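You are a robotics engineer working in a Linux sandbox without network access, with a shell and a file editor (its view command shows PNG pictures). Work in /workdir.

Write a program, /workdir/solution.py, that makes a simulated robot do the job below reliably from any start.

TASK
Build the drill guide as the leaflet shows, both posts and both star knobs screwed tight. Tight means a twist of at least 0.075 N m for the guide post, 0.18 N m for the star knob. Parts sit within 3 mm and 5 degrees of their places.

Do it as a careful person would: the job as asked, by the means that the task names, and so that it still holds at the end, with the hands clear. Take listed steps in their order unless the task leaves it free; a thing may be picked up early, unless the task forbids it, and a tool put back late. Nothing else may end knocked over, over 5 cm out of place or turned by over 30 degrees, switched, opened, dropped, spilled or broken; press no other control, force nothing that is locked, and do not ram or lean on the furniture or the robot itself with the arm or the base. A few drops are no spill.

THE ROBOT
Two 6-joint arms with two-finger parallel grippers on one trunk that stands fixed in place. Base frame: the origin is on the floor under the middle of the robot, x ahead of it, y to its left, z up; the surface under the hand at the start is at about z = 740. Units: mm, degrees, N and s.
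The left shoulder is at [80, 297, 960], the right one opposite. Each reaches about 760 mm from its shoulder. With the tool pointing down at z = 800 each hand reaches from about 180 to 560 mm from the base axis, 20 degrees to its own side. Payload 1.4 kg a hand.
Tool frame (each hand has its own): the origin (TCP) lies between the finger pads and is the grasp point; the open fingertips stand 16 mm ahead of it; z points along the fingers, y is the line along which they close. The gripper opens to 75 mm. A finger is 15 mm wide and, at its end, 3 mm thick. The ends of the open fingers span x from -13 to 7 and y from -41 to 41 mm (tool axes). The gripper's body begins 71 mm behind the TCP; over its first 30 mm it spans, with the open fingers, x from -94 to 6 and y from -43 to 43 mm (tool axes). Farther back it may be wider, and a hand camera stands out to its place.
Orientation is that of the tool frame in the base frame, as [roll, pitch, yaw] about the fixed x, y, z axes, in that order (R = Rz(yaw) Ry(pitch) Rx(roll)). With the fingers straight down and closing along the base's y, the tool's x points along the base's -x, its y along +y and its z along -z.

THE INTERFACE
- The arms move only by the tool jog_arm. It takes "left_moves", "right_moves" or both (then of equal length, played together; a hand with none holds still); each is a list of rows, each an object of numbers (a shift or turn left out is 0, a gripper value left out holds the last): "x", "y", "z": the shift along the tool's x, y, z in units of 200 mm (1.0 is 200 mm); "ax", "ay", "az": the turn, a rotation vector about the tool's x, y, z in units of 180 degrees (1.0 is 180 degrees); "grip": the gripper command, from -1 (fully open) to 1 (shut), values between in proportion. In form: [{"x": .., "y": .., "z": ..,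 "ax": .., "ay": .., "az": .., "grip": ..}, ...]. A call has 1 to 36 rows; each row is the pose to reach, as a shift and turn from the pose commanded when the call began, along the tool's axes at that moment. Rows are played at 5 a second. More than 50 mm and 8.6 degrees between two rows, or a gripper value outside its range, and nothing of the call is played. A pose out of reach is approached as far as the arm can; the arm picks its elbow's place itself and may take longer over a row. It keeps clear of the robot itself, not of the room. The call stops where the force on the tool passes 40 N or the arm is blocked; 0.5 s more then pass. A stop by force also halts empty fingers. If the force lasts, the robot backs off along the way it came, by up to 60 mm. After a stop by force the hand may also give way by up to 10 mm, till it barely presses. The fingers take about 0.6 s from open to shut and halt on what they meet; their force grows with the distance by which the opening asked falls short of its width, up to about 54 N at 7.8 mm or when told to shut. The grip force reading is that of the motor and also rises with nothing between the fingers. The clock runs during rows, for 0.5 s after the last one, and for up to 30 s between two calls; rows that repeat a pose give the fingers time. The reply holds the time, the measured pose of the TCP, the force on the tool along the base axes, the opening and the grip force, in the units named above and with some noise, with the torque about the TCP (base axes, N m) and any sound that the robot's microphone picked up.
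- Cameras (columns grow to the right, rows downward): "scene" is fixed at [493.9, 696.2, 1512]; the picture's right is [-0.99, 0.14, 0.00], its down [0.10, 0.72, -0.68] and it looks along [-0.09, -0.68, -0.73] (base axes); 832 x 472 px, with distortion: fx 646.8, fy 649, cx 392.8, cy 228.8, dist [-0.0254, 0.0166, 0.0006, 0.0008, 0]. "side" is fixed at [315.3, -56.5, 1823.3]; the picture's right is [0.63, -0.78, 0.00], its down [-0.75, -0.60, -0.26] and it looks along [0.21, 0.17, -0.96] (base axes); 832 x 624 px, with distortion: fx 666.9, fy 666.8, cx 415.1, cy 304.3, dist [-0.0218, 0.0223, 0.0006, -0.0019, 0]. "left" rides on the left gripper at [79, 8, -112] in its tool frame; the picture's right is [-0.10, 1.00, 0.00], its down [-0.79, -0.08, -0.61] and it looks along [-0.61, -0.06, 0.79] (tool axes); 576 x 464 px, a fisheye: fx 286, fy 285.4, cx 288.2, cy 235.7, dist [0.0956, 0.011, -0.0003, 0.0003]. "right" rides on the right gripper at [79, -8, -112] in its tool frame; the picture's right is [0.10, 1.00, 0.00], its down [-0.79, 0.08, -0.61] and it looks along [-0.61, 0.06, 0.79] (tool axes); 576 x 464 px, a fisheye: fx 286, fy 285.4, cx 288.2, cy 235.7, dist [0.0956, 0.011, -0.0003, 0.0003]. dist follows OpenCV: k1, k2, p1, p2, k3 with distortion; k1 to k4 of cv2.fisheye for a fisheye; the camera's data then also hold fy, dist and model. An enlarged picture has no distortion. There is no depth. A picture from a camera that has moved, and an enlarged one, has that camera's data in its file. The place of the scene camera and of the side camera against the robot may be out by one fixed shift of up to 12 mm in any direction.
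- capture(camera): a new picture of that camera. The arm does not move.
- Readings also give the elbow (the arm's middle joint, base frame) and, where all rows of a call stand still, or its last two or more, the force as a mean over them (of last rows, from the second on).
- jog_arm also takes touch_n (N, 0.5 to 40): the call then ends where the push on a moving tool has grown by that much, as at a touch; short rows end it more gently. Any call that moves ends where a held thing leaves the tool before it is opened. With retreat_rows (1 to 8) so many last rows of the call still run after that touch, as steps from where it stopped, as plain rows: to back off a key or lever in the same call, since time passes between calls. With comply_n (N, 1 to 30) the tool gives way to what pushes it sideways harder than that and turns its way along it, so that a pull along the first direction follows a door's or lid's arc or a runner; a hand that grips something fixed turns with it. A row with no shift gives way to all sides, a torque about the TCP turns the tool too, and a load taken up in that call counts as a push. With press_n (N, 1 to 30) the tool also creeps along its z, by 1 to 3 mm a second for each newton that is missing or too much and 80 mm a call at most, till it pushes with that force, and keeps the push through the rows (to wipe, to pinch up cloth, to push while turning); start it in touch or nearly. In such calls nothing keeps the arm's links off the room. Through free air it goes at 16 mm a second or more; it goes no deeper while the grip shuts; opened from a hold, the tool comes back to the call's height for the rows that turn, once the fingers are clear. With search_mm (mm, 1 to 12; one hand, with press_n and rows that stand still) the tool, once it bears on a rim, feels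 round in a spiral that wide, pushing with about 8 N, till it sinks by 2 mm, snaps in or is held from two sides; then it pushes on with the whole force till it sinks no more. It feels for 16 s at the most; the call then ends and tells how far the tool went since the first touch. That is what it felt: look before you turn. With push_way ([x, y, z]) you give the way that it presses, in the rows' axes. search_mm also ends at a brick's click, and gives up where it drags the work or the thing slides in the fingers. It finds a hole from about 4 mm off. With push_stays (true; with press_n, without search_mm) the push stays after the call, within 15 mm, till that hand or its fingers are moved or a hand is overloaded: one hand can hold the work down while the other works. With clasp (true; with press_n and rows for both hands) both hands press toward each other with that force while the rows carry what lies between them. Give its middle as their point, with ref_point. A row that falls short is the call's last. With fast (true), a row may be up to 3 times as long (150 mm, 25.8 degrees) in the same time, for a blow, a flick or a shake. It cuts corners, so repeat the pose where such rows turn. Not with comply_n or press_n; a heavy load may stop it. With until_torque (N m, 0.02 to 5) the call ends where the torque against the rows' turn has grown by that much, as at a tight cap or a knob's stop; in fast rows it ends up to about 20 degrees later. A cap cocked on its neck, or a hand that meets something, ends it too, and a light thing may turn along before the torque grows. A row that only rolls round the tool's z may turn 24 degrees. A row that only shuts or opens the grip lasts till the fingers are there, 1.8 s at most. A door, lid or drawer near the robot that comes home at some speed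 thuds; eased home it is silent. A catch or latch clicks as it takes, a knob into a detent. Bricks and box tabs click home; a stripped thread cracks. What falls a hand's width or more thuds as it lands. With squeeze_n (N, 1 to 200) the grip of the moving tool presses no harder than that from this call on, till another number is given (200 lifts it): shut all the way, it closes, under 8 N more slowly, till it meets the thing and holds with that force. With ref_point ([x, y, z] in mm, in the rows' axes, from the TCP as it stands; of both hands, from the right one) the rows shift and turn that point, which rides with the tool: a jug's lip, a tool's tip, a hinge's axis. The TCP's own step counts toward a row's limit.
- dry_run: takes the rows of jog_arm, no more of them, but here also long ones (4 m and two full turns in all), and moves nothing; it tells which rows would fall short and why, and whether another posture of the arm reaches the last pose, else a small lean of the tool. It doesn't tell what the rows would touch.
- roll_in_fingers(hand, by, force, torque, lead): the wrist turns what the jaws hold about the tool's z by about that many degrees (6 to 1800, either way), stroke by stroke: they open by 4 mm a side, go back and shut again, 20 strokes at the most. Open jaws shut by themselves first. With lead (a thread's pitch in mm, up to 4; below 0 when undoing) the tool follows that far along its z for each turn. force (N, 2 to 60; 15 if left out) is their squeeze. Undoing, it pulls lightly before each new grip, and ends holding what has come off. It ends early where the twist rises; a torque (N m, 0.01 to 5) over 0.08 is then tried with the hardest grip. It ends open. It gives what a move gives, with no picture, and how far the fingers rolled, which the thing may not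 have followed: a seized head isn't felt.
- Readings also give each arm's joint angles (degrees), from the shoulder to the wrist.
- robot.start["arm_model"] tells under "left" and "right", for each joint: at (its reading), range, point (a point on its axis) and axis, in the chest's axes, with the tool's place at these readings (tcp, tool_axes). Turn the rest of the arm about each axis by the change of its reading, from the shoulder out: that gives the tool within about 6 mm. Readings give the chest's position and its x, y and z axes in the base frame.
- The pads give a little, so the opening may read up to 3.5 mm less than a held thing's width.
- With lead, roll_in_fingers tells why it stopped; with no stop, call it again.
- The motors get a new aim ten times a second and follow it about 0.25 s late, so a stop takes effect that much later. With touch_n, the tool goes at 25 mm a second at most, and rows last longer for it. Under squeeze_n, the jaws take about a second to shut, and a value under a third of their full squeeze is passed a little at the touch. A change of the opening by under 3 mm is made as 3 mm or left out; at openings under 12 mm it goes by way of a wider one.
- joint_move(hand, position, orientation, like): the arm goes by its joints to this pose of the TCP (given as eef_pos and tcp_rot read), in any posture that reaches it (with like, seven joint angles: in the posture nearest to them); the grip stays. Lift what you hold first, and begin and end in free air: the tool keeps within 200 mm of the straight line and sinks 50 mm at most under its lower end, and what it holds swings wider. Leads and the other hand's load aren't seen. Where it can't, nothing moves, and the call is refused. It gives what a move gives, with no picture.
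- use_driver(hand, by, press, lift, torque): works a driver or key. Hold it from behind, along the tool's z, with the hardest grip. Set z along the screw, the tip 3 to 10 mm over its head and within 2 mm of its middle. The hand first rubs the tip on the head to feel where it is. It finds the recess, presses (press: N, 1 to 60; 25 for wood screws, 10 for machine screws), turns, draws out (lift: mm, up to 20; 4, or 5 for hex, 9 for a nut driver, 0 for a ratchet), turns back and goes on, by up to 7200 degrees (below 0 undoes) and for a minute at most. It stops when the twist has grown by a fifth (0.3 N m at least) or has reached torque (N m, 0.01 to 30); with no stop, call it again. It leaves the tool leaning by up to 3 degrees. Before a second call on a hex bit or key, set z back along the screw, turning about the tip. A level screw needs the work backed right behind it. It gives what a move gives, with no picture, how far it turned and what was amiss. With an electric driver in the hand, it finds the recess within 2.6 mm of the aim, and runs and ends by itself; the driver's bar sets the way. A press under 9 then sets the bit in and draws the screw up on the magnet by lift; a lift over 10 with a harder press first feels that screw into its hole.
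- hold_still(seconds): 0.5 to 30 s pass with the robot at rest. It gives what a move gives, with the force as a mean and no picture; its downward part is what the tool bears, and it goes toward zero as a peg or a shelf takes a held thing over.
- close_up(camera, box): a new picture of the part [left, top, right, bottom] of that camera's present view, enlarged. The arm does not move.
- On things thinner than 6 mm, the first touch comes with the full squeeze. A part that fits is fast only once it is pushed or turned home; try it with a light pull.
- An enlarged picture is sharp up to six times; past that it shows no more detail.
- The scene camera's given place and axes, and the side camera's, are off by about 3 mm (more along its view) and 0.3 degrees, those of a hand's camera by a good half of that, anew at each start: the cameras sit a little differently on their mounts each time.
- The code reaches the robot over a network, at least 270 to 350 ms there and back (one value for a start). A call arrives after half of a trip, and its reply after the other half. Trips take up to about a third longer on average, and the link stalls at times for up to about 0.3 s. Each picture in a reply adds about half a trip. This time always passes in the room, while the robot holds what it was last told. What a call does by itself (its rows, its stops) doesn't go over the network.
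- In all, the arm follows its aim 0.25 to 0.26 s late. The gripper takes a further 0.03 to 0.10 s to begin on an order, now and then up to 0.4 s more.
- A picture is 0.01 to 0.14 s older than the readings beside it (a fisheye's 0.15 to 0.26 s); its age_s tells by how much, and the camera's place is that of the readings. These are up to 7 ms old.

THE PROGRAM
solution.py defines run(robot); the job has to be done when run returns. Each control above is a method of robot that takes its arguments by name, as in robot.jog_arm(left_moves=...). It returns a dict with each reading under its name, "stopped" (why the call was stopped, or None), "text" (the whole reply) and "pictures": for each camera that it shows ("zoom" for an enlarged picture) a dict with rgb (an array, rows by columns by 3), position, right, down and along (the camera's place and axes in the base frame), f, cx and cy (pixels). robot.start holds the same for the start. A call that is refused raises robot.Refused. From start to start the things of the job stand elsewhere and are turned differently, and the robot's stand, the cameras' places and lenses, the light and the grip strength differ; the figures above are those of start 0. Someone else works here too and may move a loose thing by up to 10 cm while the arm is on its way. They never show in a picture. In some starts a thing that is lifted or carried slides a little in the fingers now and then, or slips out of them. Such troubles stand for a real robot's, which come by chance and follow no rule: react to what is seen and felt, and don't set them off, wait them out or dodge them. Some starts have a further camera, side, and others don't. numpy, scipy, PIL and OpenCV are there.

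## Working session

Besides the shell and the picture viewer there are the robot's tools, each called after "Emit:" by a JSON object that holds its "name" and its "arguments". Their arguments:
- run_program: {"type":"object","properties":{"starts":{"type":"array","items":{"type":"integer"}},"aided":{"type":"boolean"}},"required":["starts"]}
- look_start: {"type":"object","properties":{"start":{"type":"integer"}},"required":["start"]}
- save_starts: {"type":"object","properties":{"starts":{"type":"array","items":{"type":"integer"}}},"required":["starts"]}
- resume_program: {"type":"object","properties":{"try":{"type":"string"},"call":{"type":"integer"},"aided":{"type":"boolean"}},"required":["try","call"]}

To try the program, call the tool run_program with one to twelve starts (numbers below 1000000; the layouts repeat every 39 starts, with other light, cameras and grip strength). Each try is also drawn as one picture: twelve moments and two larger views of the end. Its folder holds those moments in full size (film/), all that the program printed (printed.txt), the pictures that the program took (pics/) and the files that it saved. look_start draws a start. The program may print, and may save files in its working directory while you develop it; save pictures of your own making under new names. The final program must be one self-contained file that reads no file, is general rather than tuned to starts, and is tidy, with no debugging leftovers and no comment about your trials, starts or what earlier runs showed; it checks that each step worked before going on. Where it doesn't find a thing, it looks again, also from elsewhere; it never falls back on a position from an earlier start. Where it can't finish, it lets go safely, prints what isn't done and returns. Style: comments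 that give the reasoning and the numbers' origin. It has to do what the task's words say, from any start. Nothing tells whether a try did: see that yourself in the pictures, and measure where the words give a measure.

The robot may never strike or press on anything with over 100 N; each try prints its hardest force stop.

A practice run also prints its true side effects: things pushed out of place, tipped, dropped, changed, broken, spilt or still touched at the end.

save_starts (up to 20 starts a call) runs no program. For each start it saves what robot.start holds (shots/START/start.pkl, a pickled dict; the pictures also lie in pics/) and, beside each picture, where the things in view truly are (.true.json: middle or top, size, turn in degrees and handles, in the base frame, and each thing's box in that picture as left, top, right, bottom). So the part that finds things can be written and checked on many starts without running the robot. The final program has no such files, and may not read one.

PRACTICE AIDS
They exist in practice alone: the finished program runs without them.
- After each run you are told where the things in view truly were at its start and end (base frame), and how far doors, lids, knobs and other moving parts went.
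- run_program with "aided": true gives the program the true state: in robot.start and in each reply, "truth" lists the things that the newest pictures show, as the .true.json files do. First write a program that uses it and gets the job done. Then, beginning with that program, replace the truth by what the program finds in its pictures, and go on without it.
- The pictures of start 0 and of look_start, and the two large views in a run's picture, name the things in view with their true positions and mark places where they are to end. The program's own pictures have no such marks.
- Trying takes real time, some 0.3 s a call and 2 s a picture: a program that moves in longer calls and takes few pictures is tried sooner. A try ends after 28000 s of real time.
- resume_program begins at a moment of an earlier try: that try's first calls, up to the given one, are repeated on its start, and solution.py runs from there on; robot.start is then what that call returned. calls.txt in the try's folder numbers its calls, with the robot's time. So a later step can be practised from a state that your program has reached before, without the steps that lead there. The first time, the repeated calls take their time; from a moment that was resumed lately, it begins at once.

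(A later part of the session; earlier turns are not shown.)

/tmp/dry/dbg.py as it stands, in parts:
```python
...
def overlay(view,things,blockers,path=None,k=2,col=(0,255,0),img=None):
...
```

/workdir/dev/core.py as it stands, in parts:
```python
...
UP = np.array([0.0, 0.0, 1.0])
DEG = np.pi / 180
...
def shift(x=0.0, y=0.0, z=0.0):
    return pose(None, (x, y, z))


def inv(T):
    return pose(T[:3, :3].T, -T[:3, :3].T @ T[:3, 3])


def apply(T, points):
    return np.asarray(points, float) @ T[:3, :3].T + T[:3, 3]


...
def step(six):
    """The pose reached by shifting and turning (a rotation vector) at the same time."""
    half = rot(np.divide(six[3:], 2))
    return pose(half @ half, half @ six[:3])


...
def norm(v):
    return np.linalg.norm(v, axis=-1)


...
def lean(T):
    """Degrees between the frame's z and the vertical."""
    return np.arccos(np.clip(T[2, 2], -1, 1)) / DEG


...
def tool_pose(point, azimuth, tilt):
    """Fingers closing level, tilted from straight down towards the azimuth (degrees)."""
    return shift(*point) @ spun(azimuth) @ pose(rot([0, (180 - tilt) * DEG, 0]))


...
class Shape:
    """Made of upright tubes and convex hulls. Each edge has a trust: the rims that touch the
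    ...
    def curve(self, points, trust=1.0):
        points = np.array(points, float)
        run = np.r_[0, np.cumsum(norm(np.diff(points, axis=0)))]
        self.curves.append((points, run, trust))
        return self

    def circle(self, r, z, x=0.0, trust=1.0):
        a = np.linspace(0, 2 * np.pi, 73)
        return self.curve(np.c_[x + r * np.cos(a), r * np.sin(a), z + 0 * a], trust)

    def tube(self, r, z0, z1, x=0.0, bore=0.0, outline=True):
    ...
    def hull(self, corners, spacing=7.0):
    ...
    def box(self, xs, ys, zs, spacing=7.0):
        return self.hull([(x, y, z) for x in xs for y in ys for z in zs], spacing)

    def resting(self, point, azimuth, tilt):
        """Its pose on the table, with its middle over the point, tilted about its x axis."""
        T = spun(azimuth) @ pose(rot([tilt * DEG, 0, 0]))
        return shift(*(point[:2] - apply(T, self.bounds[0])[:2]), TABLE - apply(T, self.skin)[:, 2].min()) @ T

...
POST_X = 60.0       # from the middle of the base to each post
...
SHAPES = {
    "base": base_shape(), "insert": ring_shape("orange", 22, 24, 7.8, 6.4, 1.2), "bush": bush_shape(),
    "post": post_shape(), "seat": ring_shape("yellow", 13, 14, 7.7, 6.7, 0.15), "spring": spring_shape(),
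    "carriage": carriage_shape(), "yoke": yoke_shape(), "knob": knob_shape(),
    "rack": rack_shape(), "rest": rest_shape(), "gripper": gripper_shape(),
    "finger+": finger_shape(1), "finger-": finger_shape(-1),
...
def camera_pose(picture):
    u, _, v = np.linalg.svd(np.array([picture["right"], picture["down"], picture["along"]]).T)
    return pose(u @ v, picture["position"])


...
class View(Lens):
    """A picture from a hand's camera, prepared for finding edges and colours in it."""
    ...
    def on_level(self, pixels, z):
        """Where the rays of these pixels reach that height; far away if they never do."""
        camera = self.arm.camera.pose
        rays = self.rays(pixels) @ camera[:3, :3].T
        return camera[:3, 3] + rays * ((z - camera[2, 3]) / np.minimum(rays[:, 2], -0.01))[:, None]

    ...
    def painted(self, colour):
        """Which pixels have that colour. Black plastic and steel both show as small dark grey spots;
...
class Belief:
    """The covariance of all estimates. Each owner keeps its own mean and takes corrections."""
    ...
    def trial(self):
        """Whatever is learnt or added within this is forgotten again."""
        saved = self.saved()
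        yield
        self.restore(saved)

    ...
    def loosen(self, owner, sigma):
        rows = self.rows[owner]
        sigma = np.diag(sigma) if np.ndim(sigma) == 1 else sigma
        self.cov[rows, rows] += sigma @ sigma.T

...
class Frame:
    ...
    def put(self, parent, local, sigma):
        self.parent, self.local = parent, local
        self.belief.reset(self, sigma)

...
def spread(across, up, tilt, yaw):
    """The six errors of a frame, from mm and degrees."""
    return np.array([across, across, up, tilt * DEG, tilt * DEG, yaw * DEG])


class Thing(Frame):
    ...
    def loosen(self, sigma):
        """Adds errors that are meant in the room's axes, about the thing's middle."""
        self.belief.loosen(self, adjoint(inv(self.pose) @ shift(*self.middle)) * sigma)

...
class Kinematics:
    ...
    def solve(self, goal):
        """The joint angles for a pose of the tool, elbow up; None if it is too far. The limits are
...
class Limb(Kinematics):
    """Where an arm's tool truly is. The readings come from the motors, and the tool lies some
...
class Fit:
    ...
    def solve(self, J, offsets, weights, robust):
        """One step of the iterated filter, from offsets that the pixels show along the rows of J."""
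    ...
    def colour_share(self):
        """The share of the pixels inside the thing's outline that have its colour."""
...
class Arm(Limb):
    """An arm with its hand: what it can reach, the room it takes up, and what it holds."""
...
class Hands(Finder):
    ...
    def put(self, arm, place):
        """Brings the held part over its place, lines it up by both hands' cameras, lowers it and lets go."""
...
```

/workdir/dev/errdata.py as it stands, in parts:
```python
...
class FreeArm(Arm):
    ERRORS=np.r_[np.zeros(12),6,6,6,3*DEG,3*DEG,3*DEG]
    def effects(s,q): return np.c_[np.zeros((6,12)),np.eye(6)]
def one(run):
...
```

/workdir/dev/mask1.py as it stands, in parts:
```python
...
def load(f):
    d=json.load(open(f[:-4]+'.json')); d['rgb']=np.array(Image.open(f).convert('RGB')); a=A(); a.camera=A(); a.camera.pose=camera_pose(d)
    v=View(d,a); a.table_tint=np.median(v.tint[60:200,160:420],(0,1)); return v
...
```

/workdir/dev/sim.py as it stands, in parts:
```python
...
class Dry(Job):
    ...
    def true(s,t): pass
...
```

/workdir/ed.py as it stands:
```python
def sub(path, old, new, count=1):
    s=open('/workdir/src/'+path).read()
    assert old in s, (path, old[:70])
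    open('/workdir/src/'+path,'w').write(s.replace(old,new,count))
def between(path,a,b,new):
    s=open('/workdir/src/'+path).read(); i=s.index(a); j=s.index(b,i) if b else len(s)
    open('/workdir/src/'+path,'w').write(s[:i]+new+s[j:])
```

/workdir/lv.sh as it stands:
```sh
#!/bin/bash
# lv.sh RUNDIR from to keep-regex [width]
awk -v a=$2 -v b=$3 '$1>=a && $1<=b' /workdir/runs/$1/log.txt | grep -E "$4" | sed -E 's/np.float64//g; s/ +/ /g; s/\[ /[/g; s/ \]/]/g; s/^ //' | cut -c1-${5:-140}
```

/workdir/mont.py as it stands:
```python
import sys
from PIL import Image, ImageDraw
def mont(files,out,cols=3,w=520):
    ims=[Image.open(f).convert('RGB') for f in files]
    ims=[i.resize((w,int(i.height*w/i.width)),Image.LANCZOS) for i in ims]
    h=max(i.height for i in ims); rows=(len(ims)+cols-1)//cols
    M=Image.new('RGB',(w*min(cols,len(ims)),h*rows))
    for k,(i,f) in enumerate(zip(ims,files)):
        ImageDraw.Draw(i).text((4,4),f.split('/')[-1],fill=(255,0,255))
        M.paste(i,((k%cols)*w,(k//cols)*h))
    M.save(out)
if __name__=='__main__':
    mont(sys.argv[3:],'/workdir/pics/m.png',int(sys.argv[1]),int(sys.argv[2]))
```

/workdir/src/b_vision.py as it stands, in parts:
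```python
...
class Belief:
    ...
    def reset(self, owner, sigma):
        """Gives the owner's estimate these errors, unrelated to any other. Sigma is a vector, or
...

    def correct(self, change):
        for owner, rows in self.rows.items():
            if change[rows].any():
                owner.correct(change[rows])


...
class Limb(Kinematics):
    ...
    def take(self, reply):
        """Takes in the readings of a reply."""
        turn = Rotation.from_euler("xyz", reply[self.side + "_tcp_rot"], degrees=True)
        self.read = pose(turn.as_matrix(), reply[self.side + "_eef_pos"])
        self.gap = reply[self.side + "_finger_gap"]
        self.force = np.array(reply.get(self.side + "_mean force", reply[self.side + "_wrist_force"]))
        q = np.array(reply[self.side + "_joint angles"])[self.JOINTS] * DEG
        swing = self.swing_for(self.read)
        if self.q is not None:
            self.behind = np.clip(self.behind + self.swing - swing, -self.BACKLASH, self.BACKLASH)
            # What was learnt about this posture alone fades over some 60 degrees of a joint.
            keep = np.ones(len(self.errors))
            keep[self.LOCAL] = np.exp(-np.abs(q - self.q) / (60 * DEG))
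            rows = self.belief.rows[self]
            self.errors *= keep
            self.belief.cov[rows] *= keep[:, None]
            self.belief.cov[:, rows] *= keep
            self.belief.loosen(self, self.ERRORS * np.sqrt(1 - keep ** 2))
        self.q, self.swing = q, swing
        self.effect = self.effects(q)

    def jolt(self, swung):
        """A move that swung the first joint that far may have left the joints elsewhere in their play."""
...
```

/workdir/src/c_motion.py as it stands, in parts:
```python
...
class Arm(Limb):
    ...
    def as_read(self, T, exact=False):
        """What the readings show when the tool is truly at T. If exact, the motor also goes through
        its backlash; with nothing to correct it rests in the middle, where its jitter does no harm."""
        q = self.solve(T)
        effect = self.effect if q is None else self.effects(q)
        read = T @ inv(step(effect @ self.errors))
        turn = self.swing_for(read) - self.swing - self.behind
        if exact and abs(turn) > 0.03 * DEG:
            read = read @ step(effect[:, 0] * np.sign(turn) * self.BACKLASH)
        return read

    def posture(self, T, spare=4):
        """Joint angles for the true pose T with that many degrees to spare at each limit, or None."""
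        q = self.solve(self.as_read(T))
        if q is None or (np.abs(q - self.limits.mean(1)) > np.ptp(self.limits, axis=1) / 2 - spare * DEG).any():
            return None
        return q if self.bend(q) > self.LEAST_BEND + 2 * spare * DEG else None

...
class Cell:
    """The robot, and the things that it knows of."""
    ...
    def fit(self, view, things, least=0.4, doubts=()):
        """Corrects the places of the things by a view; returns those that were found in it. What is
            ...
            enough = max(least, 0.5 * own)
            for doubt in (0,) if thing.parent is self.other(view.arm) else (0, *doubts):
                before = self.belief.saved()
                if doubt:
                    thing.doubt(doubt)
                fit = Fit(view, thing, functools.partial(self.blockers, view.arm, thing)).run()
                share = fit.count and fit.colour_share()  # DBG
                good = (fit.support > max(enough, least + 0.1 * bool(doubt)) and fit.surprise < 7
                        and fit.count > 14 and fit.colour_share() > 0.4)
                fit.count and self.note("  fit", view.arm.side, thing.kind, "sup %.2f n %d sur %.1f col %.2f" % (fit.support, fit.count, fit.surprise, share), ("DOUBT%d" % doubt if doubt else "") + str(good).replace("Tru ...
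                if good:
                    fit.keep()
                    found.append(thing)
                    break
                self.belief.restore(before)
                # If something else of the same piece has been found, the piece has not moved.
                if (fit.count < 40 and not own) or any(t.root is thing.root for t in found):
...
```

```bash
cd /workdir/dev; cat > /tmp/t6.py <<'E'
import sys; sys.path.insert(0,'/workdir/dev')
from dbg import *
from scipy.optimize import minimize
D=pickle.load(open('/tmp/D.pkl','rb')); E0=Limb.ERRORS
start=pickle.load(open('/workdir/shots/0/start.pkl','rb')); A={s:Arm(Belief(),s,start) for s in('left','right')}
def nll(p,ret=False):
    ref=p[14:]; p=np.exp(p[:14]); E=E0.copy()
    E[0]*=p[0]; E[1:3]*=p[1]; E[3]*=p[2]; E[4]*=p[3]; E[5]*=p[4]; E[6:12]*=p[5]; E[12:18]*=p[6]; E[18:22]*=p[7]; E[22:25]*=p[8]; E[25:28]*=p[9]; E[28:31]*=p[10]; E[31:]*=p[11]
    tot=0; S={}
    for side,a in A.items():
        sg=np.sign(a.shoulder[1]); q=a.solve(tool_pose((380,sg*(220+100*ref[0]),850),0,0)); q[3]-=ref[1]*20*DEG
        Ef=a.effects(q); G=E.copy(); G[6:12]=0; M=np.diag(G)
        k=np.r_[0:22,25:34]; M[22:25,k]-=(1+.2*ref[2])*np.linalg.solve(Ef[:3,22:25],Ef[:3,k]*G[k]); S[side]=M@M.T
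    Z=[]
    for n,side,Js,qs,y,sd,cam,C1,C2 in D:
        J=np.vstack(Js); m=len(Js); K=J@S[side]@J.T+np.kron(np.ones((m,m)),cam@cam.T)+np.diag((sd*p[13]*1.5)**2)
        for k in range(6):
            c=np.exp(-np.abs(qs[:,None,k]-qs[:,k])/(60*DEG)); K+=np.outer(J[:,6+k],J[:,6+k])*np.kron(c,np.ones((6,6)))*E[6+k]**2
        L=np.linalg.cholesky(K); z=np.linalg.solve(L,y)
        zz=(z.reshape(-1,6)**2).sum(1); nu=6; Z+=list(zz)
        tot+=np.log(np.diag(L)).sum()+((nu+6)/2*np.log(1+zz/nu)).sum()
    return (E,np.array(Z)) if ret else tot
names='j1 j23 j4 j5 j6 local perrad sag footp footr toolp toolr - noise'.split()
print('now',nll(np.zeros(17)))
r=minimize(lambda p:nll(p)+0.3*p@p,np.zeros(17),method='L-BFGS-B',options=dict(maxiter=40))
print('%.1f'%r.fun,dict(zip(names,np.exp(r.x).round(2).tolist())),r.x[14:])
E,Z=nll(r.x,True); print(np.percentile(Z,[25,50,75,90,97]))
E
OMP_NUM_THREADS=1 python3 /tmp/t6.py
```

```text
now -1553.5064338954362
-1790.0 {'j1': 0.16, 'j23': 0.2, 'j4': 0.91, 'j5': 0.53, 'j6': 0.74, 'local': 0.15, 'perrad': 0.42, 'sag': 0.26, 'footp': 0.27, 'footr': 2.46, 'toolp': 0.24, 'toolr': 1.07, '-': 1.0, 'noise': 1.04} [ 0.44  0.08 -0.16]
[ 3.68  6.06  9.53 15.28 26.38]
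```

```bash
cd /workdir; cp -r src src_v6; cat ed.py | head -20; python3 - <<'E'
from ed import *
between('b_vision.py','    ERRORS = np.r_[\n','    # No weight holds','''    ERRORS = np.r_[
        np.array([0.4, 0.5, 0.5, 3.0, 2.0, 2.3]) * DEG,     # the joints' zeros
        np.full(6, 0.2) * DEG,                              # what changes from posture to posture
        np.full(6, 0.4) * DEG,                              # per radian of each joint
        np.full(4, 0.15) * DEG,                             # sag per 100 mm of the load's lever
        3, 3, 3, 0.8 * DEG, 0.8 * DEG, 0.8 * DEG,           # the arm's foot
        1, 1, 2, 0.4 * DEG, 0.4 * DEG, 0.4 * DEG]           # the tool on its flange
    LOCAL, FOOT = slice(6, 12), slice(22, 25)
''')
E
sed -n '/^class Limb/,/def jolt/p' src/b_vision.py | head -32; cat > /tmp/t7.py <<'E'
import cv2,numpy as np
np.set_printoptions(linewidth=250)
for f,y in [('031_start23/pics/422_zoom.png',.45),('031_start24/pics/323_zoom.png',.5),('031_start25/pics/250_zoom.png',.3),('031_start25/pics/310_zoom.png',.4)]:
    i=cv2.imread('runs/'+f).astype(np.float32); h=len(i); r=i[int(y*h)-3:int(y*h)+4].mean(0); c=np.log(r[:,0]+12)-np.log(r[:,2]+12); c-=np.median(c)
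    x=int(0.4*h)+np.argmax(c[int(0.4*h):int(.57*h)]); print(i.shape); print(r[x-30:x+31:2].mean(1).astype(int)); print((100*c[x-30:x+31:2]).astype(int))
E
python3 /tmp/t7.py
```

```text
def sub(path, old, new, count=1):
    s=open('/workdir/src/'+path).read()
    assert old in s, (path, old[:70])
    open('/workdir/src/'+path,'w').write(s.replace(old,new,count))
def between(path,a,b,new):
    s=open('/workdir/src/'+path).read(); i=s.index(a); j=s.index(b,i) if b else len(s)
    open('/workdir/src/'+path,'w').write(s[:i]+new+s[j:])
class Limb(Kinematics):
    """Where an arm's tool truly is. The readings come from the motors, and the tool lies some
    degrees from them. The difference is made up of these errors, which the filter learns."""

    ERRORS = np.r_[
        np.array([0.4, 0.5, 0.5, 3.0, 2.0, 2.3]) * DEG,     # the joints' zeros
        np.full(6, 0.2) * DEG,                              # what changes from posture to posture
        np.full(6, 0.4) * DEG,                              # per radian of each joint
        np.full(4, 0.15) * DEG,                             # sag per 100 mm of the load's lever
        3, 3, 3, 0.8 * DEG, 0.8 * DEG, 0.8 * DEG,           # the arm's foot
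        1, 1, 2, 0.4 * DEG, 0.4 * DEG, 0.4 * DEG]           # the tool on its flange
    LOCAL, FOOT = slice(6, 12), slice(22, 25)
    # No weight holds the first joint to one side of its gear, so the arm stays behind by this much
    # whichever way the motor turns. Pictures show it as 2.7 mm from side to side, 500 mm out.
    BACKLASH = 0.155 * DEG
    kind = "arm"

    def __init__(self, belief, side, start):
        super().__init__(start["arm_model"][side], chest_pose(start))
        self.belief, self.side = belief, side
        self.errors = np.zeros(len(self.ERRORS))
        belief.reset(self, self.ERRORS)
        self.q = self.swing = None
        self.behind = 0.0       # where the arm stands in the backlash
        self.take(start)
        self.lens = Lens(start["pictures"][side])
        self.mount = inv(self.read) @ camera_pose(start["pictures"][side])
        # The given place of the camera is off by about 1.5 mm, more along its view, and 0.2 degrees.
        self.camera = Frame(belief, self, self.mount, spread(1.2, 2.8, 0.2, 0.2))
        self.table_tint = None

    def take(self, reply):
(576, 576, 3)
[150 147 146 144 140 138 134 129 120 121 117 113 121 164 246 254 254 254 216 136  99  88  91 101 111  89  90 105 117 128 136]
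[ 2  1  1  0  0  0  0  0  0  4 12 22 32 39 42 45 45 45 42 39 35 27 15  4  0 -7 -2  0 -1  0  0]
(576, 576, 3)
[149 149 147 142 142 139 135 127 125 110 112 118 131 148 165 169 145 113  94  86  89  95 103  82  88 108 117 125 130 130 133]
[ 2  2  2  2  2  1  3  2  4  4 11 20 31 36 39 41 38 37 31 27 19  7  2 -4 -1  1  1  0  1  0  0]
(576, 576, 3)
[109 108 107 105 102  97  93  93  93  91  94 110 143 184 220 232 218 165 115  90  81  78  81  87  89  77  69  77  88  96 102]
[ 0  0  0  1  2  3  4  7 13 21 30 38 43 46 49 50 49 46 41 36 30 26 18 11  4  0  0  3  3  3  3]
(576, 576, 3)
[141 140 134 132 130 127 124 118 112 106 107 102  97  96 105 117 119 112 107 106 107 109 113 118 122 127 130 131 134 136 137]
[ 4  5  4  5  4  4  4  4  4  4 10 17 26 33 38 39 38 35 30 24 16  8  5  5  3  4  3  2  2  2  3]
```

```bash
cd /workdir; python3 - <<'E'
from ed import *
sub('b_vision.py','''        belief.reset(self, self.ERRORS)
        self.q = self.swing = None''','''        # The arm is trued at its home: there, whatever its angles, the fingertips are where they are read.
        home = self.effects(self.solve(tool_pose((380, self.shoulder[1], 850), 0, 0)))[:3]
        sigma = np.diag(self.ERRORS)
        sigma[self.FOOT, self.ANGLES] = -np.linalg.solve(home[:, self.FOOT], (home * self.ERRORS)[:, self.ANGLES])
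        belief.reset(self, sigma)
        self.q = self.swing = None''')
sub('b_vision.py','    LOCAL, FOOT = slice(6, 12), slice(22, 25)\n','    LOCAL, FOOT, ANGLES = slice(6, 12), slice(22, 25), np.r_[0:6, 12:22, 25:28]\n')
sub('b_vision.py','''        self.effect = self.effects(q)

    def jolt''','''        self.effect = self.effects_at(self.read)

    def jolt''')
sub('b_vision.py','''    def correct(self, change):
        self.errors = self.errors + change
''','''    def effects_at(self, read):
        q = self.solve(read)
        return self.effects(self.q if q is None else q)

    def correct(self, change):
        self.errors = self.errors + change
''')
sub('c_motion.py','''        q = self.solve(T)
        effect = self.effect if q is None else self.effects(q)
        read = T @ inv(step(effect @ self.errors))
''','''        read = T @ inv(step(self.effect @ self.errors))
        for _ in range(3 if exact else 1):      # each round leaves about a tenth of the miss
            effect = self.effects_at(read)
            read = T @ inv(step(effect @ self.errors))
''')
E
./build.sh; cd dev; cat > /tmp/t8.py <<'E'
import sys; sys.path.insert(0,'/workdir/dev')
from dbg import *
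start=pickle.load(open('/workdir/shots/0/start.pkl','rb')); a=Arm(Belief(),'left',start)
S=a.belief.cov[:34,:34]; rng=np.random.default_rng(1); R=[]
for k in range(200):
    a.errors=rng.multivariate_normal(np.zeros(34),S); a.effect=a.effects_at(a.read)
    T=tool_pose((rng.uniform(300,480),rng.uniform(-50,350),rng.uniform(760,950)),rng.uniform(-50,50),rng.uniform(0,50))
    if a.posture(T) is None: continue
    r=a.as_read(T); q=a.solve(T); r0=T@inv(step(a.effects(q)@a.errors))
    f=lambda r:norm((r@step(a.effects_at(r)@a.errors))[:3,3]-T[:3,3])
    R.append((f(r0),f(r),norm(r[:3,3]-T[:3,3])))
print(np.percentile(R,[50,90,99],axis=0))
E
python3 /tmp/t8.py
```

```text
[[ 0.71  0.35  9.82]
 [ 2.38  1.31 18.12]
 [ 5.59  2.48 25.61]]
```

```bash
cd /workdir; python3 - <<'E'
from ed import *
sub('c_motion.py','''        read = T @ inv(step(self.effect @ self.errors))
        for _ in range(3 if exact else 1):      # each round leaves about a tenth of the miss
''','''        read = T
        for _ in range(4 if exact else 2):      # each round leaves about a tenth of the miss
''')
E
./build.sh; cd dev; cat > lab.py <<'E'
"""Fits things to one recorded picture, offline."""
from errdata import *
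import sys; sys.path.insert(0,'/tmp')
def find(run,ov):
    o=cv2.imread(sorted(glob.glob(f'/workdir/runs/{run}/ov/{ov}*'))[-1]); best=None; s=lambda i:cv2.resize(i,(40,40),interpolation=cv2.INTER_AREA)
    c=int(ov[:4]); fs=[f for f in sorted(glob.glob(f'/workdir/runs/{run}/pics/*.png')) if c-3<=int(os.path.basename(f).split('_')[0])<=c*1.35+10]
    for f in fs:
        i=cv2.imread(f)
        if i.shape==o.shape:
            d=np.abs(s((i/255.)**0.7*255)-s(o)).mean()
            if best is None or d<best[0]: best=d,f
    return best[1]
def scene(run,f,side,gap=75,loose=1):
    n=run.split('start')[1]; start=pickle.load(open(f'/workdir/shots/{n}/start.pkl','rb')); pic=json.load(open(f[:-3]+'json'))
    c=Cell.__new__(Cell); c.belief=Belief(); c.note=c.draw=lambda *a:None; c.fixtures=[]; c.things=[]
    a=FreeArm(c.belief,side,start); c.arms=[a,a]; a.solids=lambda s=a.solids:s()[:3]; a.read=camera_pose(pic)@inv(a.mount); a.gap=gap
    c.belief.reset(a,a.ERRORS*loose)
    pic['rgb']=np.array(Image.open(f).convert('RGB')); v=View(pic,a); a.table_tint=np.median(v.tint,(0,1))
    return c,a,v
E
cat > /tmp/t9.py <<'E'
import sys; sys.path.insert(0,'/workdir/dev')
from lab import *
ims=[]
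for run,ov,side,gap,p,az in [('031_start26','0556','right',75,(467,-40),None),('031_start26','0552','right',43,(467,-40),None)]:
    f=find(run,ov); print(f); best=None
    for az in range(0,360,15):
        c,a,v=scene(run,f,side,gap,.5); T=SHAPES['carriage'].resting(np.array(p),az,90)
        t=Thing(c.belief,'carriage',None,T,spread(3,1,2,2)); c.things=[t]; c.fit(v,[t],0.1)
        if best is None or t.support>best[0]: best=t.support,az,c,v,t
    s,az,c,v,t=best; print(s,az,t.middle,lean(t.pose))
    pickle.dump((inv(v.arm.camera.pose)@t.pose,f),open(f'/tmp/car{len(ims)}.pkl','wb'))
    ims.append(overlay(v,[t],lambda t:[],k=2)[200:1000,100:1050])
cv2.imwrite('/workdir/pics/m.png',np.hstack(ims)[...,::-1])
E
python3 /tmp/t9.py
```

```text
/workdir/runs/031_start26/pics/610_zoom.pngTraceback (most recent call last):
  File "/tmp/t9.py", line 7, in <module>
    c,a,v=scene(run,f,side,gap,.5); T=SHAPES['carriage'].resting(np.array(p),az,90)
          ~~~~~^^^^^^^^^^^^^^^^^^^
  File "/workdir/dev/lab.py", line 16, in scene
    a=FreeArm(c.belief,side,start); c.arms=[a,a]; a.solids=lambda s=a.solids:s()[:3]; a.read=camera_pose(pic)@inv(a.mount); a.gap=gap
  File "/workdir/dev/core.py", line 1045, in __init__
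    super().__init__(belief, side, start)
    ~~~~~~~~~~~~~~~~^^^^^^^^^^^^^^^^^^^^^
  File "/workdir/dev/core.py", line 794, in __init__
    sigma[self.FOOT, self.ANGLES] = -np.linalg.solve(home[:, self.FOOT], (home * self.ERRORS)[:, self.ANGLES])
                                                                         ~~~~~~~~~~~~~~~~~~~~^^^^^^^^^^^^^^^^
IndexError: index 18 is out of bounds for axis 1 with size 18
```

View /workdir/pics/m.png

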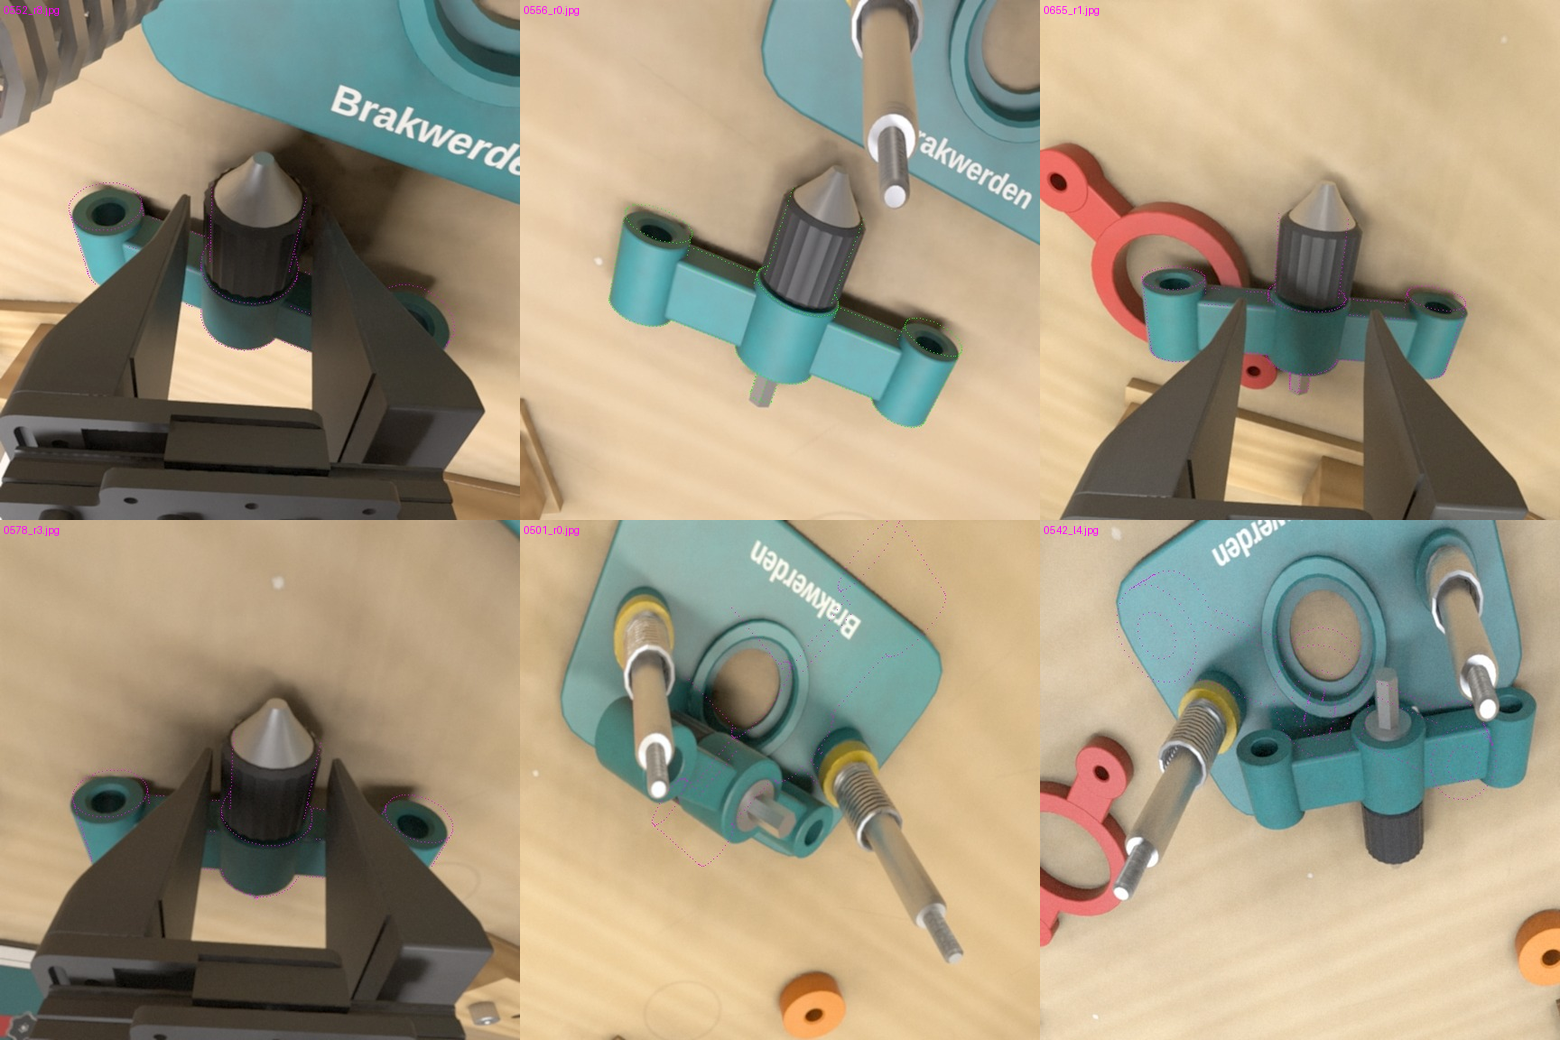

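```bash
cd /workdir; sed -i 's/^    def effects(s,q): return np.c_/    FOOT,ANGLES=slice(12,15),np.r_[0:1]\n&/' dev/errdata.py; cat > /tmp/t9.py <<'E'
import sys; sys.path.insert(0,'/workdir/dev')
from lab import *
import core
from scipy.optimize import minimize
P=dict(sl0=52.5,sl1=85.2,hub0=52.5,hub1=84.7,bar0=56.8,bar1=80.7,bary=8.7,ch=16.7,ch0=20,cone=14,tip=3,tip0=0.,slr=13.35,hubr=17.85)
def shape(p):
    globals().update(p)
    s = Shape("teal", 180).box((-50, 50), (-bary, bary), (bar0, bar1),30)
    s.tube(hubr, hub0, hub1).circle(hubr, hub1).circle(hubr, hub0)
    for k in (-1, 1):
        x = k * POST_X
        s.tube(slr, sl0, sl1, x, bore=6.45)
        s.circle(slr, sl1, x).circle(6.45, sl1, x).circle(slr, sl0, x).circle(6.45,sl0,x)
        for y in (-bary, bary):
            for z in (bar0, bar1):
                s.curve([(19 * k, y, z), (46 * k, y, z)])
    s.coloured = s.skin
    s.tube(ch, ch0, hub0).circle(ch,hub0-.1).circle(cone,ch0-1).circle(tip,tip0)
    a=np.arange(0,360,30)*DEG
    s.hull([(r*np.cos(b),r*np.sin(b),z) for b in a for r,z in((cone,ch0-1),(tip,tip0))],30)
    s.tube(11, 84.7, 87, outline=False).circle(11, 87)
    a = np.arange(30, 391, 60) * DEG
    top = np.c_[5.75 * np.cos(a), 5.75 * np.sin(a), 104 + 0 * a]
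    for corner in top[:6]:
        s.curve([corner, corner - 17 * UP], 0.3)
    return s.curve(top, 0.3).hull(np.r_[top[:6], top[:6] - 17 * UP],30)
for a in sys.argv[1:]: k,v=a.split('='); P[k]=float(v)
core.SHAPES['carriage']=shape(P)
ims=[]
for run,f,side,gap,p in [('031_start26','610_zoom.png','right',75,(467,-40)),('031_start26',None,'right',43,(467,-40))]:
    f=f'/workdir/runs/{run}/pics/{f}' if f else find(run,'0552'); best=None
    for az in range(0,360,15):
        c,a,v=scene(run,f,side,gap,.5); T=SHAPES['carriage'].resting(np.array(p),az,90)
        t=Thing(c.belief,'carriage',None,T,spread(3,1,2,2)); c.things=[t]; c.fit(v,[t],0.1)
        if best is None or t.support>best[0]: best=t.support,az,c,v,t
    s,az,c,v,t=best; print(f[-14:],s,az,t.middle,lean(t.pose))
    ims.append(overlay(v,[t],lambda t:[],k=2)[280:1000,140:1020])
cv2.imwrite('/workdir/pics/m.png',np.hstack(ims)[...,::-1])
E
cd dev; python3 /tmp/t9.py
```

```text
s/610_zoom.png 0.22543728139620517 90 [467.01 -38.08 757.17] 90.23732894577053
s/606_zoom.png 0.39927409644374917 90 [467.   -40.   757.77] 90.0
```

```bash
cd /workdir/dev; sed -i 's/scene(run,f,side,gap,.5)/scene(run,f,side,gap,1)/; s/for az in range(0,360,15)/for az in range(78,115,3)/; s/spread(3,1,2,2)/spread(8,3,3,2)/' /tmp/t9.py; python3 /tmp/t9.py
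```

```text
s/610_zoom.png 0.5883317213649778 102 [467.15 -43.25 759.15] 87.1490225835655
s/606_zoom.png 0.451463257184641 99 [467.   -40.   757.77] 90.0
```

View /workdir/pics/m.png

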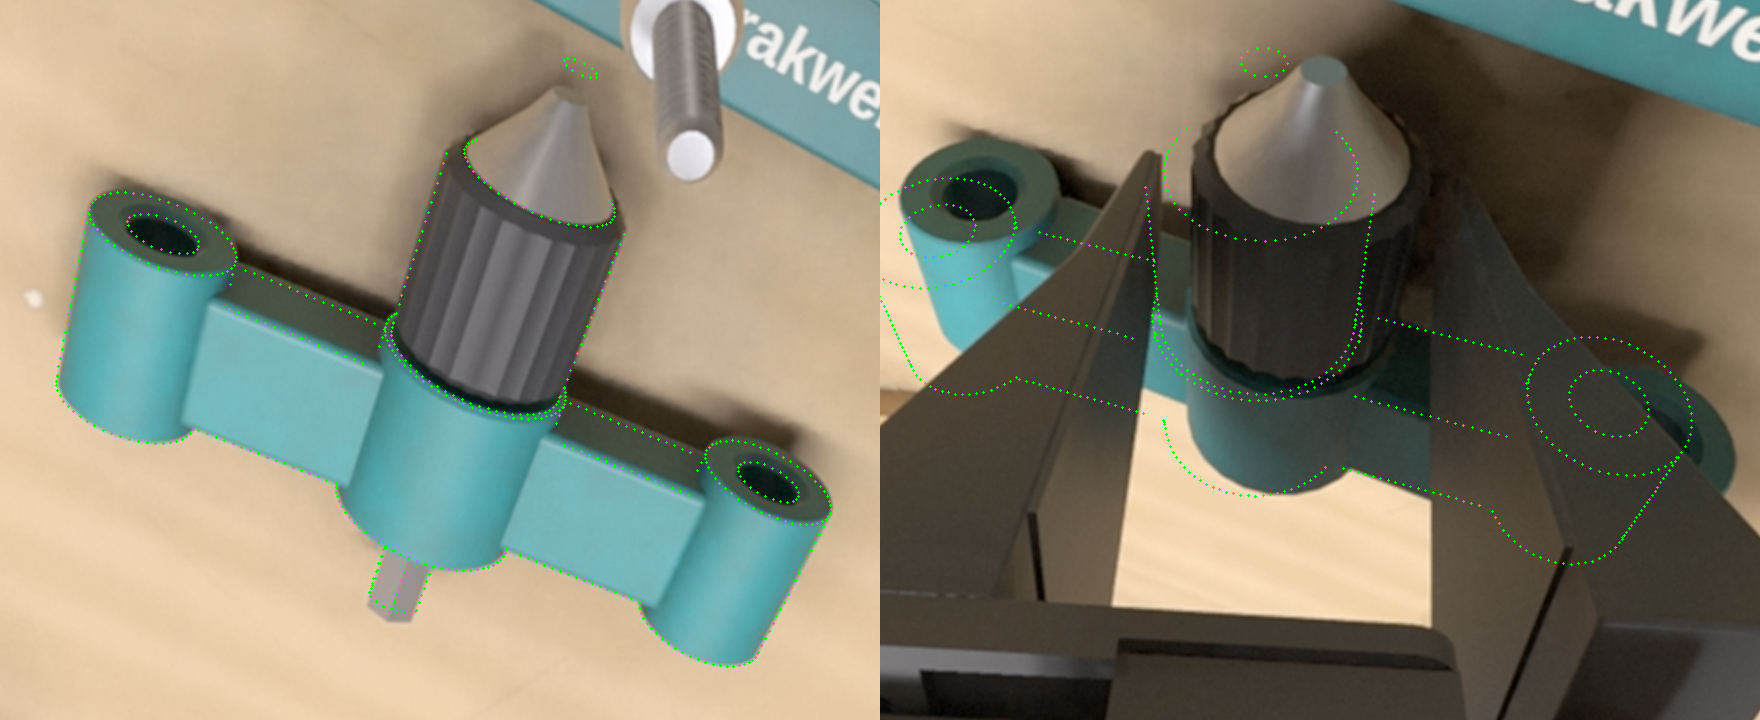

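```bash
cd /workdir; python3 - <<'E'
from ed import *
sub('c_motion.py','fit.colour_share() > 0.4','fit.colour_share() > 0.25')
E
./build.sh; cd dev; python3 - <<'E'
s=open('/tmp/t9.py').read(); head=s[:s.index("for a in sys.argv")]
open('/tmp/t10.py','w').write(head+'''
P.update(ch=17,tip0=3,top=104.,ch0=21,cone0=19); 
src=open('/tmp/t9.py').read(); src=src[src.index('def shape'):src.index('for a in sys.argv')].replace('104 +','top_ +').replace('ch0-1','cone0').replace('corner - 17','corner - (top_-87)').replace('top[:6] - 17','top[:6] - (top_-87)'); exec(src); P['top_']=P.pop('top')
core.SHAPES['carriage']=shape(P)
C=[]
for run,ov,side,gap,p,azs in [('031_start26','0556','right',75,(467,-40),range(90,110,4)),('031_start26','0552','right',43,(467,-40),range(90,110,4)),('031_start31','0578','right',43,None,range(0,360,12)),('031_start29','0655','right',43,None,range(0,360,12)),('031_start30','0542_l4','left',75,None,range(0,360,12))]:
    f=find(run,ov); best=None
    for az in azs:
        c,a,v=scene(run,f,side,gap,1)
        if p is None or 1:
            m=v.painted('teal'); pp=p if p else (v.on_level([np.argwhere(m).mean(0)[::-1]],758)[0][:2] if '30' not in run else v.on_level([(390,290)],765)[0][:2])
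        T=SHAPES['carriage'].resting(np.array(pp),az,90)
        if p is None: T=shift(*(np.r_[pp-apply(T,[0,0,66])[:2],0]))@T
        t=Thing(c.belief,'carriage',None,T,np.zeros(6)); t.loosen(spread(8,3,5,5)); c.things=[t]; c.fit(v,[t],0.1)
        if best is None or t.support>best[0]: best=t.support,az,c,v,t
    s,az,c,v,t=best; print(f[-14:],'%.2f'%s,az,t.middle,lean(t.pose),flush=True); C.append((c,v,t,t.pose))
def score(P):
    core.SHAPES['carriage']=shape(P); out=[]
    for c,v,t,T in C:
        with c.belief.trial():
            t.put(None,T,spread(1,1,.7,.7)); c.fit(v,[t],0.1); out.append(t.support)
    return np.array(out)
best=score(P); print(best)
for rnd in range(2):
  for k in P:
    for d in((1.5,.5) if k in('tip0','top_','ch0','cone0') else (.3,)):
      for sg in(1,-1):
        while True:
            Q=dict(P); Q[k]=round(Q[k]+sg*d,2); s=score(Q)
            if s.sum()>best.sum()+0.002: P,best=Q,s
            else: break
  print(P,best,flush=True)
score(P); ims=[]
for c,v,t,T in C[:5]:
    t.put(None,T,spread(1,1,.7,.7)); c.fit(v,[t],0.1); ims.append(overlay(v,[t],lambda t:[],k=1))
cv2.imwrite('/workdir/pics/m.png',np.hstack([ims[i] for i in(1,2,4)])[...,::-1])
''')
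E
timeout 550 python3 /tmp/t10.py
```

```text
s/610_zoom.png 0.63 90 [466.36 -40.05 757.76] 87.03682099955519
s/606_zoom.png 0.63 102 [464.19 -36.43 758.  ] 88.86512327141256
s/637_zoom.png 0.59 108 [520.78 -90.24 758.13] 89.47320487964984
s/713_zoom.png 0.62 108 [ 461.73 -203.06  757.55] 89.6405772588293
s/598_zoom.png 0.64 252 [425.79  49.83 760.  ] 77.67760856730246
[0.63 0.63 0.59 0.61 0.65]
{'sl0': 52.5, 'sl1': 85.2, 'hub0': 52.2, 'hub1': 85.0, 'bar0': 56.8, 'bar1': 81.0, 'bary': 8.7, 'ch': 17, 'ch0': 20.5, 'cone': 13.7, 'tip': 2.7, 'tip0': 4.5, 'slr': 13.35, 'hubr': 17.25, 'cone0': 18.5, 'top_': 104.0} [0.65 0.67 0.63 0.66 0.69]
{'sl0': 52.2, 'sl1': 85.2, 'hub0': 51.9, 'hub1': 85.6, 'bar0': 56.2, 'bar1': 81.0, 'bary': 8.4, 'ch': 17, 'ch0': 20.5, 'cone': 13.7, 'tip': 3.0, 'tip0': 4.5, 'slr': 13.35, 'hubr': 17.25, 'cone0': 18.5, 'top_': 104.0} [0.71 0.71 0.66 0.68 0.73]
```

```bash
cd /workdir; python3 - <<'E'
import json
for t in json.load(open('/workdir/shots/12/pics/000_scene.true.json'))['things']:
    if 'carriage' in t['name']: print(t)
E
grep -n '=====' runs/030_start12/log.txt | tr '\n' ' '; a=$(grep '===== carriage' runs/030_start12/log.txt | awk '{print $1}'); ./lv.sh 030_start12 $a $((a+50)) 'carriage believed|seen|down|checked|released' 150; ls runs/030_start12/ov | awk -F_ -v a=$a '$1>=a && $1<=a+48' | tr '\n' ' '
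```

```text
{'name': 'chuck carriage', 'centre': [685.0, -187.0, 806.0], 'size': [147.0, 36.0, 104.0], 'yaw': -53.0, 'tilt': 0, 'foot_top_z': [754.0, 858.0], 'box': [371, 83, 385, 132]}
312: 81   100 ===== insert 370:113   148 ===== bush 433:144   198 ===== post 534:232   403 ===== post 632:318   604 ===== seat 698:349   660 ===== seat 767:380   711 ===== spring 836:415   770 ===== spring 900:451   829 ===== carriage 973:487   889 ===== yoke 1043:524   946 ===== knob 1186:644  1246 ===== knob 451 829 released [1.41 0. 0.] [0.94 -0.63 0.27] [339, 30] z780 t0 y-114
459 844 carriage believed [692.2 -176.97 805.57] foot 753.6 lean 0.1 true [685. -187. 806.] [754. 858.] 0 -53.0
462 849 carriage believed [682.63 -179.8 836.58] foot 784.6 lean 2.2 true [675. -190. 834.] [779. 889.] 4 -53.0
472 863 seen [-1.38 -0.59 108.15] [0.02 0.1 -0.17] F [-0.8 -2.8 -4.5] gap 9.3
475 871 down [1.99 -2.17 83.38] [-0.21 -0.31 -0.06] F [-0.23 0.21 -1.38] gap 9.3
476 872 seen [-0.42 0.16 79.97] [0.05 0.15 -0.07] F [-0.2 -0.3 -3.1] gap 9.3
481 884 down [0.09 0.07 -2.15] [0.35 0.24 -0.22] F [-2.29 0.16 -0.55] gap 9.3
483 884 checked [0.32 0.91 -1.84] [0.44 0.08 -0.1] F [-2.29 0.16 -0.55] gap 9.3
487 889 released [1.48 0. 0.] [0.39 -2.46 0.43] [336, -30] z787 t0 y-91
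0451_l1.jpg 0451_l3.jpg 0451_l5.jpg 0451_l7.jpg 0451_l9.jpg 0451_r0.jpg 0451_r2.jpg 0451_r4.jpg 0451_r6.jpg 0451_r8.jpg 0454_r7.jpg 0455_r8.jpg 0457_r9.jpg 0459_r0.jpg 0462_r1.jpg 0464_r2.jpg 0465_r3.jpg 0467_l4.jpg 0469_r5.jpg 0470_r6.jpg 0471_l7.jpg 0472_l8.jpg 0482_r9.jpg 0483_l0.jpg 0487_l0.jpg 0487_l2.jpg 0487_l4.jpg 0487_l6.jpg 0487_l8.jpg 0487_r1.jpg 0487_r3.jpg 0487_r5.jpg 0487_r7.jpg 0487_r9.jpg 0490_r1.jpg 0491_r2.jpg 0493_r3.jpg 0495_r4.jpg 0498_r5.jpg 
```

```bash
cd /workdir; R=runs/030_start12/ov; python3 mont.py 3 560 $R/0467_l4.jpg $R/0483_l0.jpg $R/0487_l8.jpg
```

```text
(no output)
```

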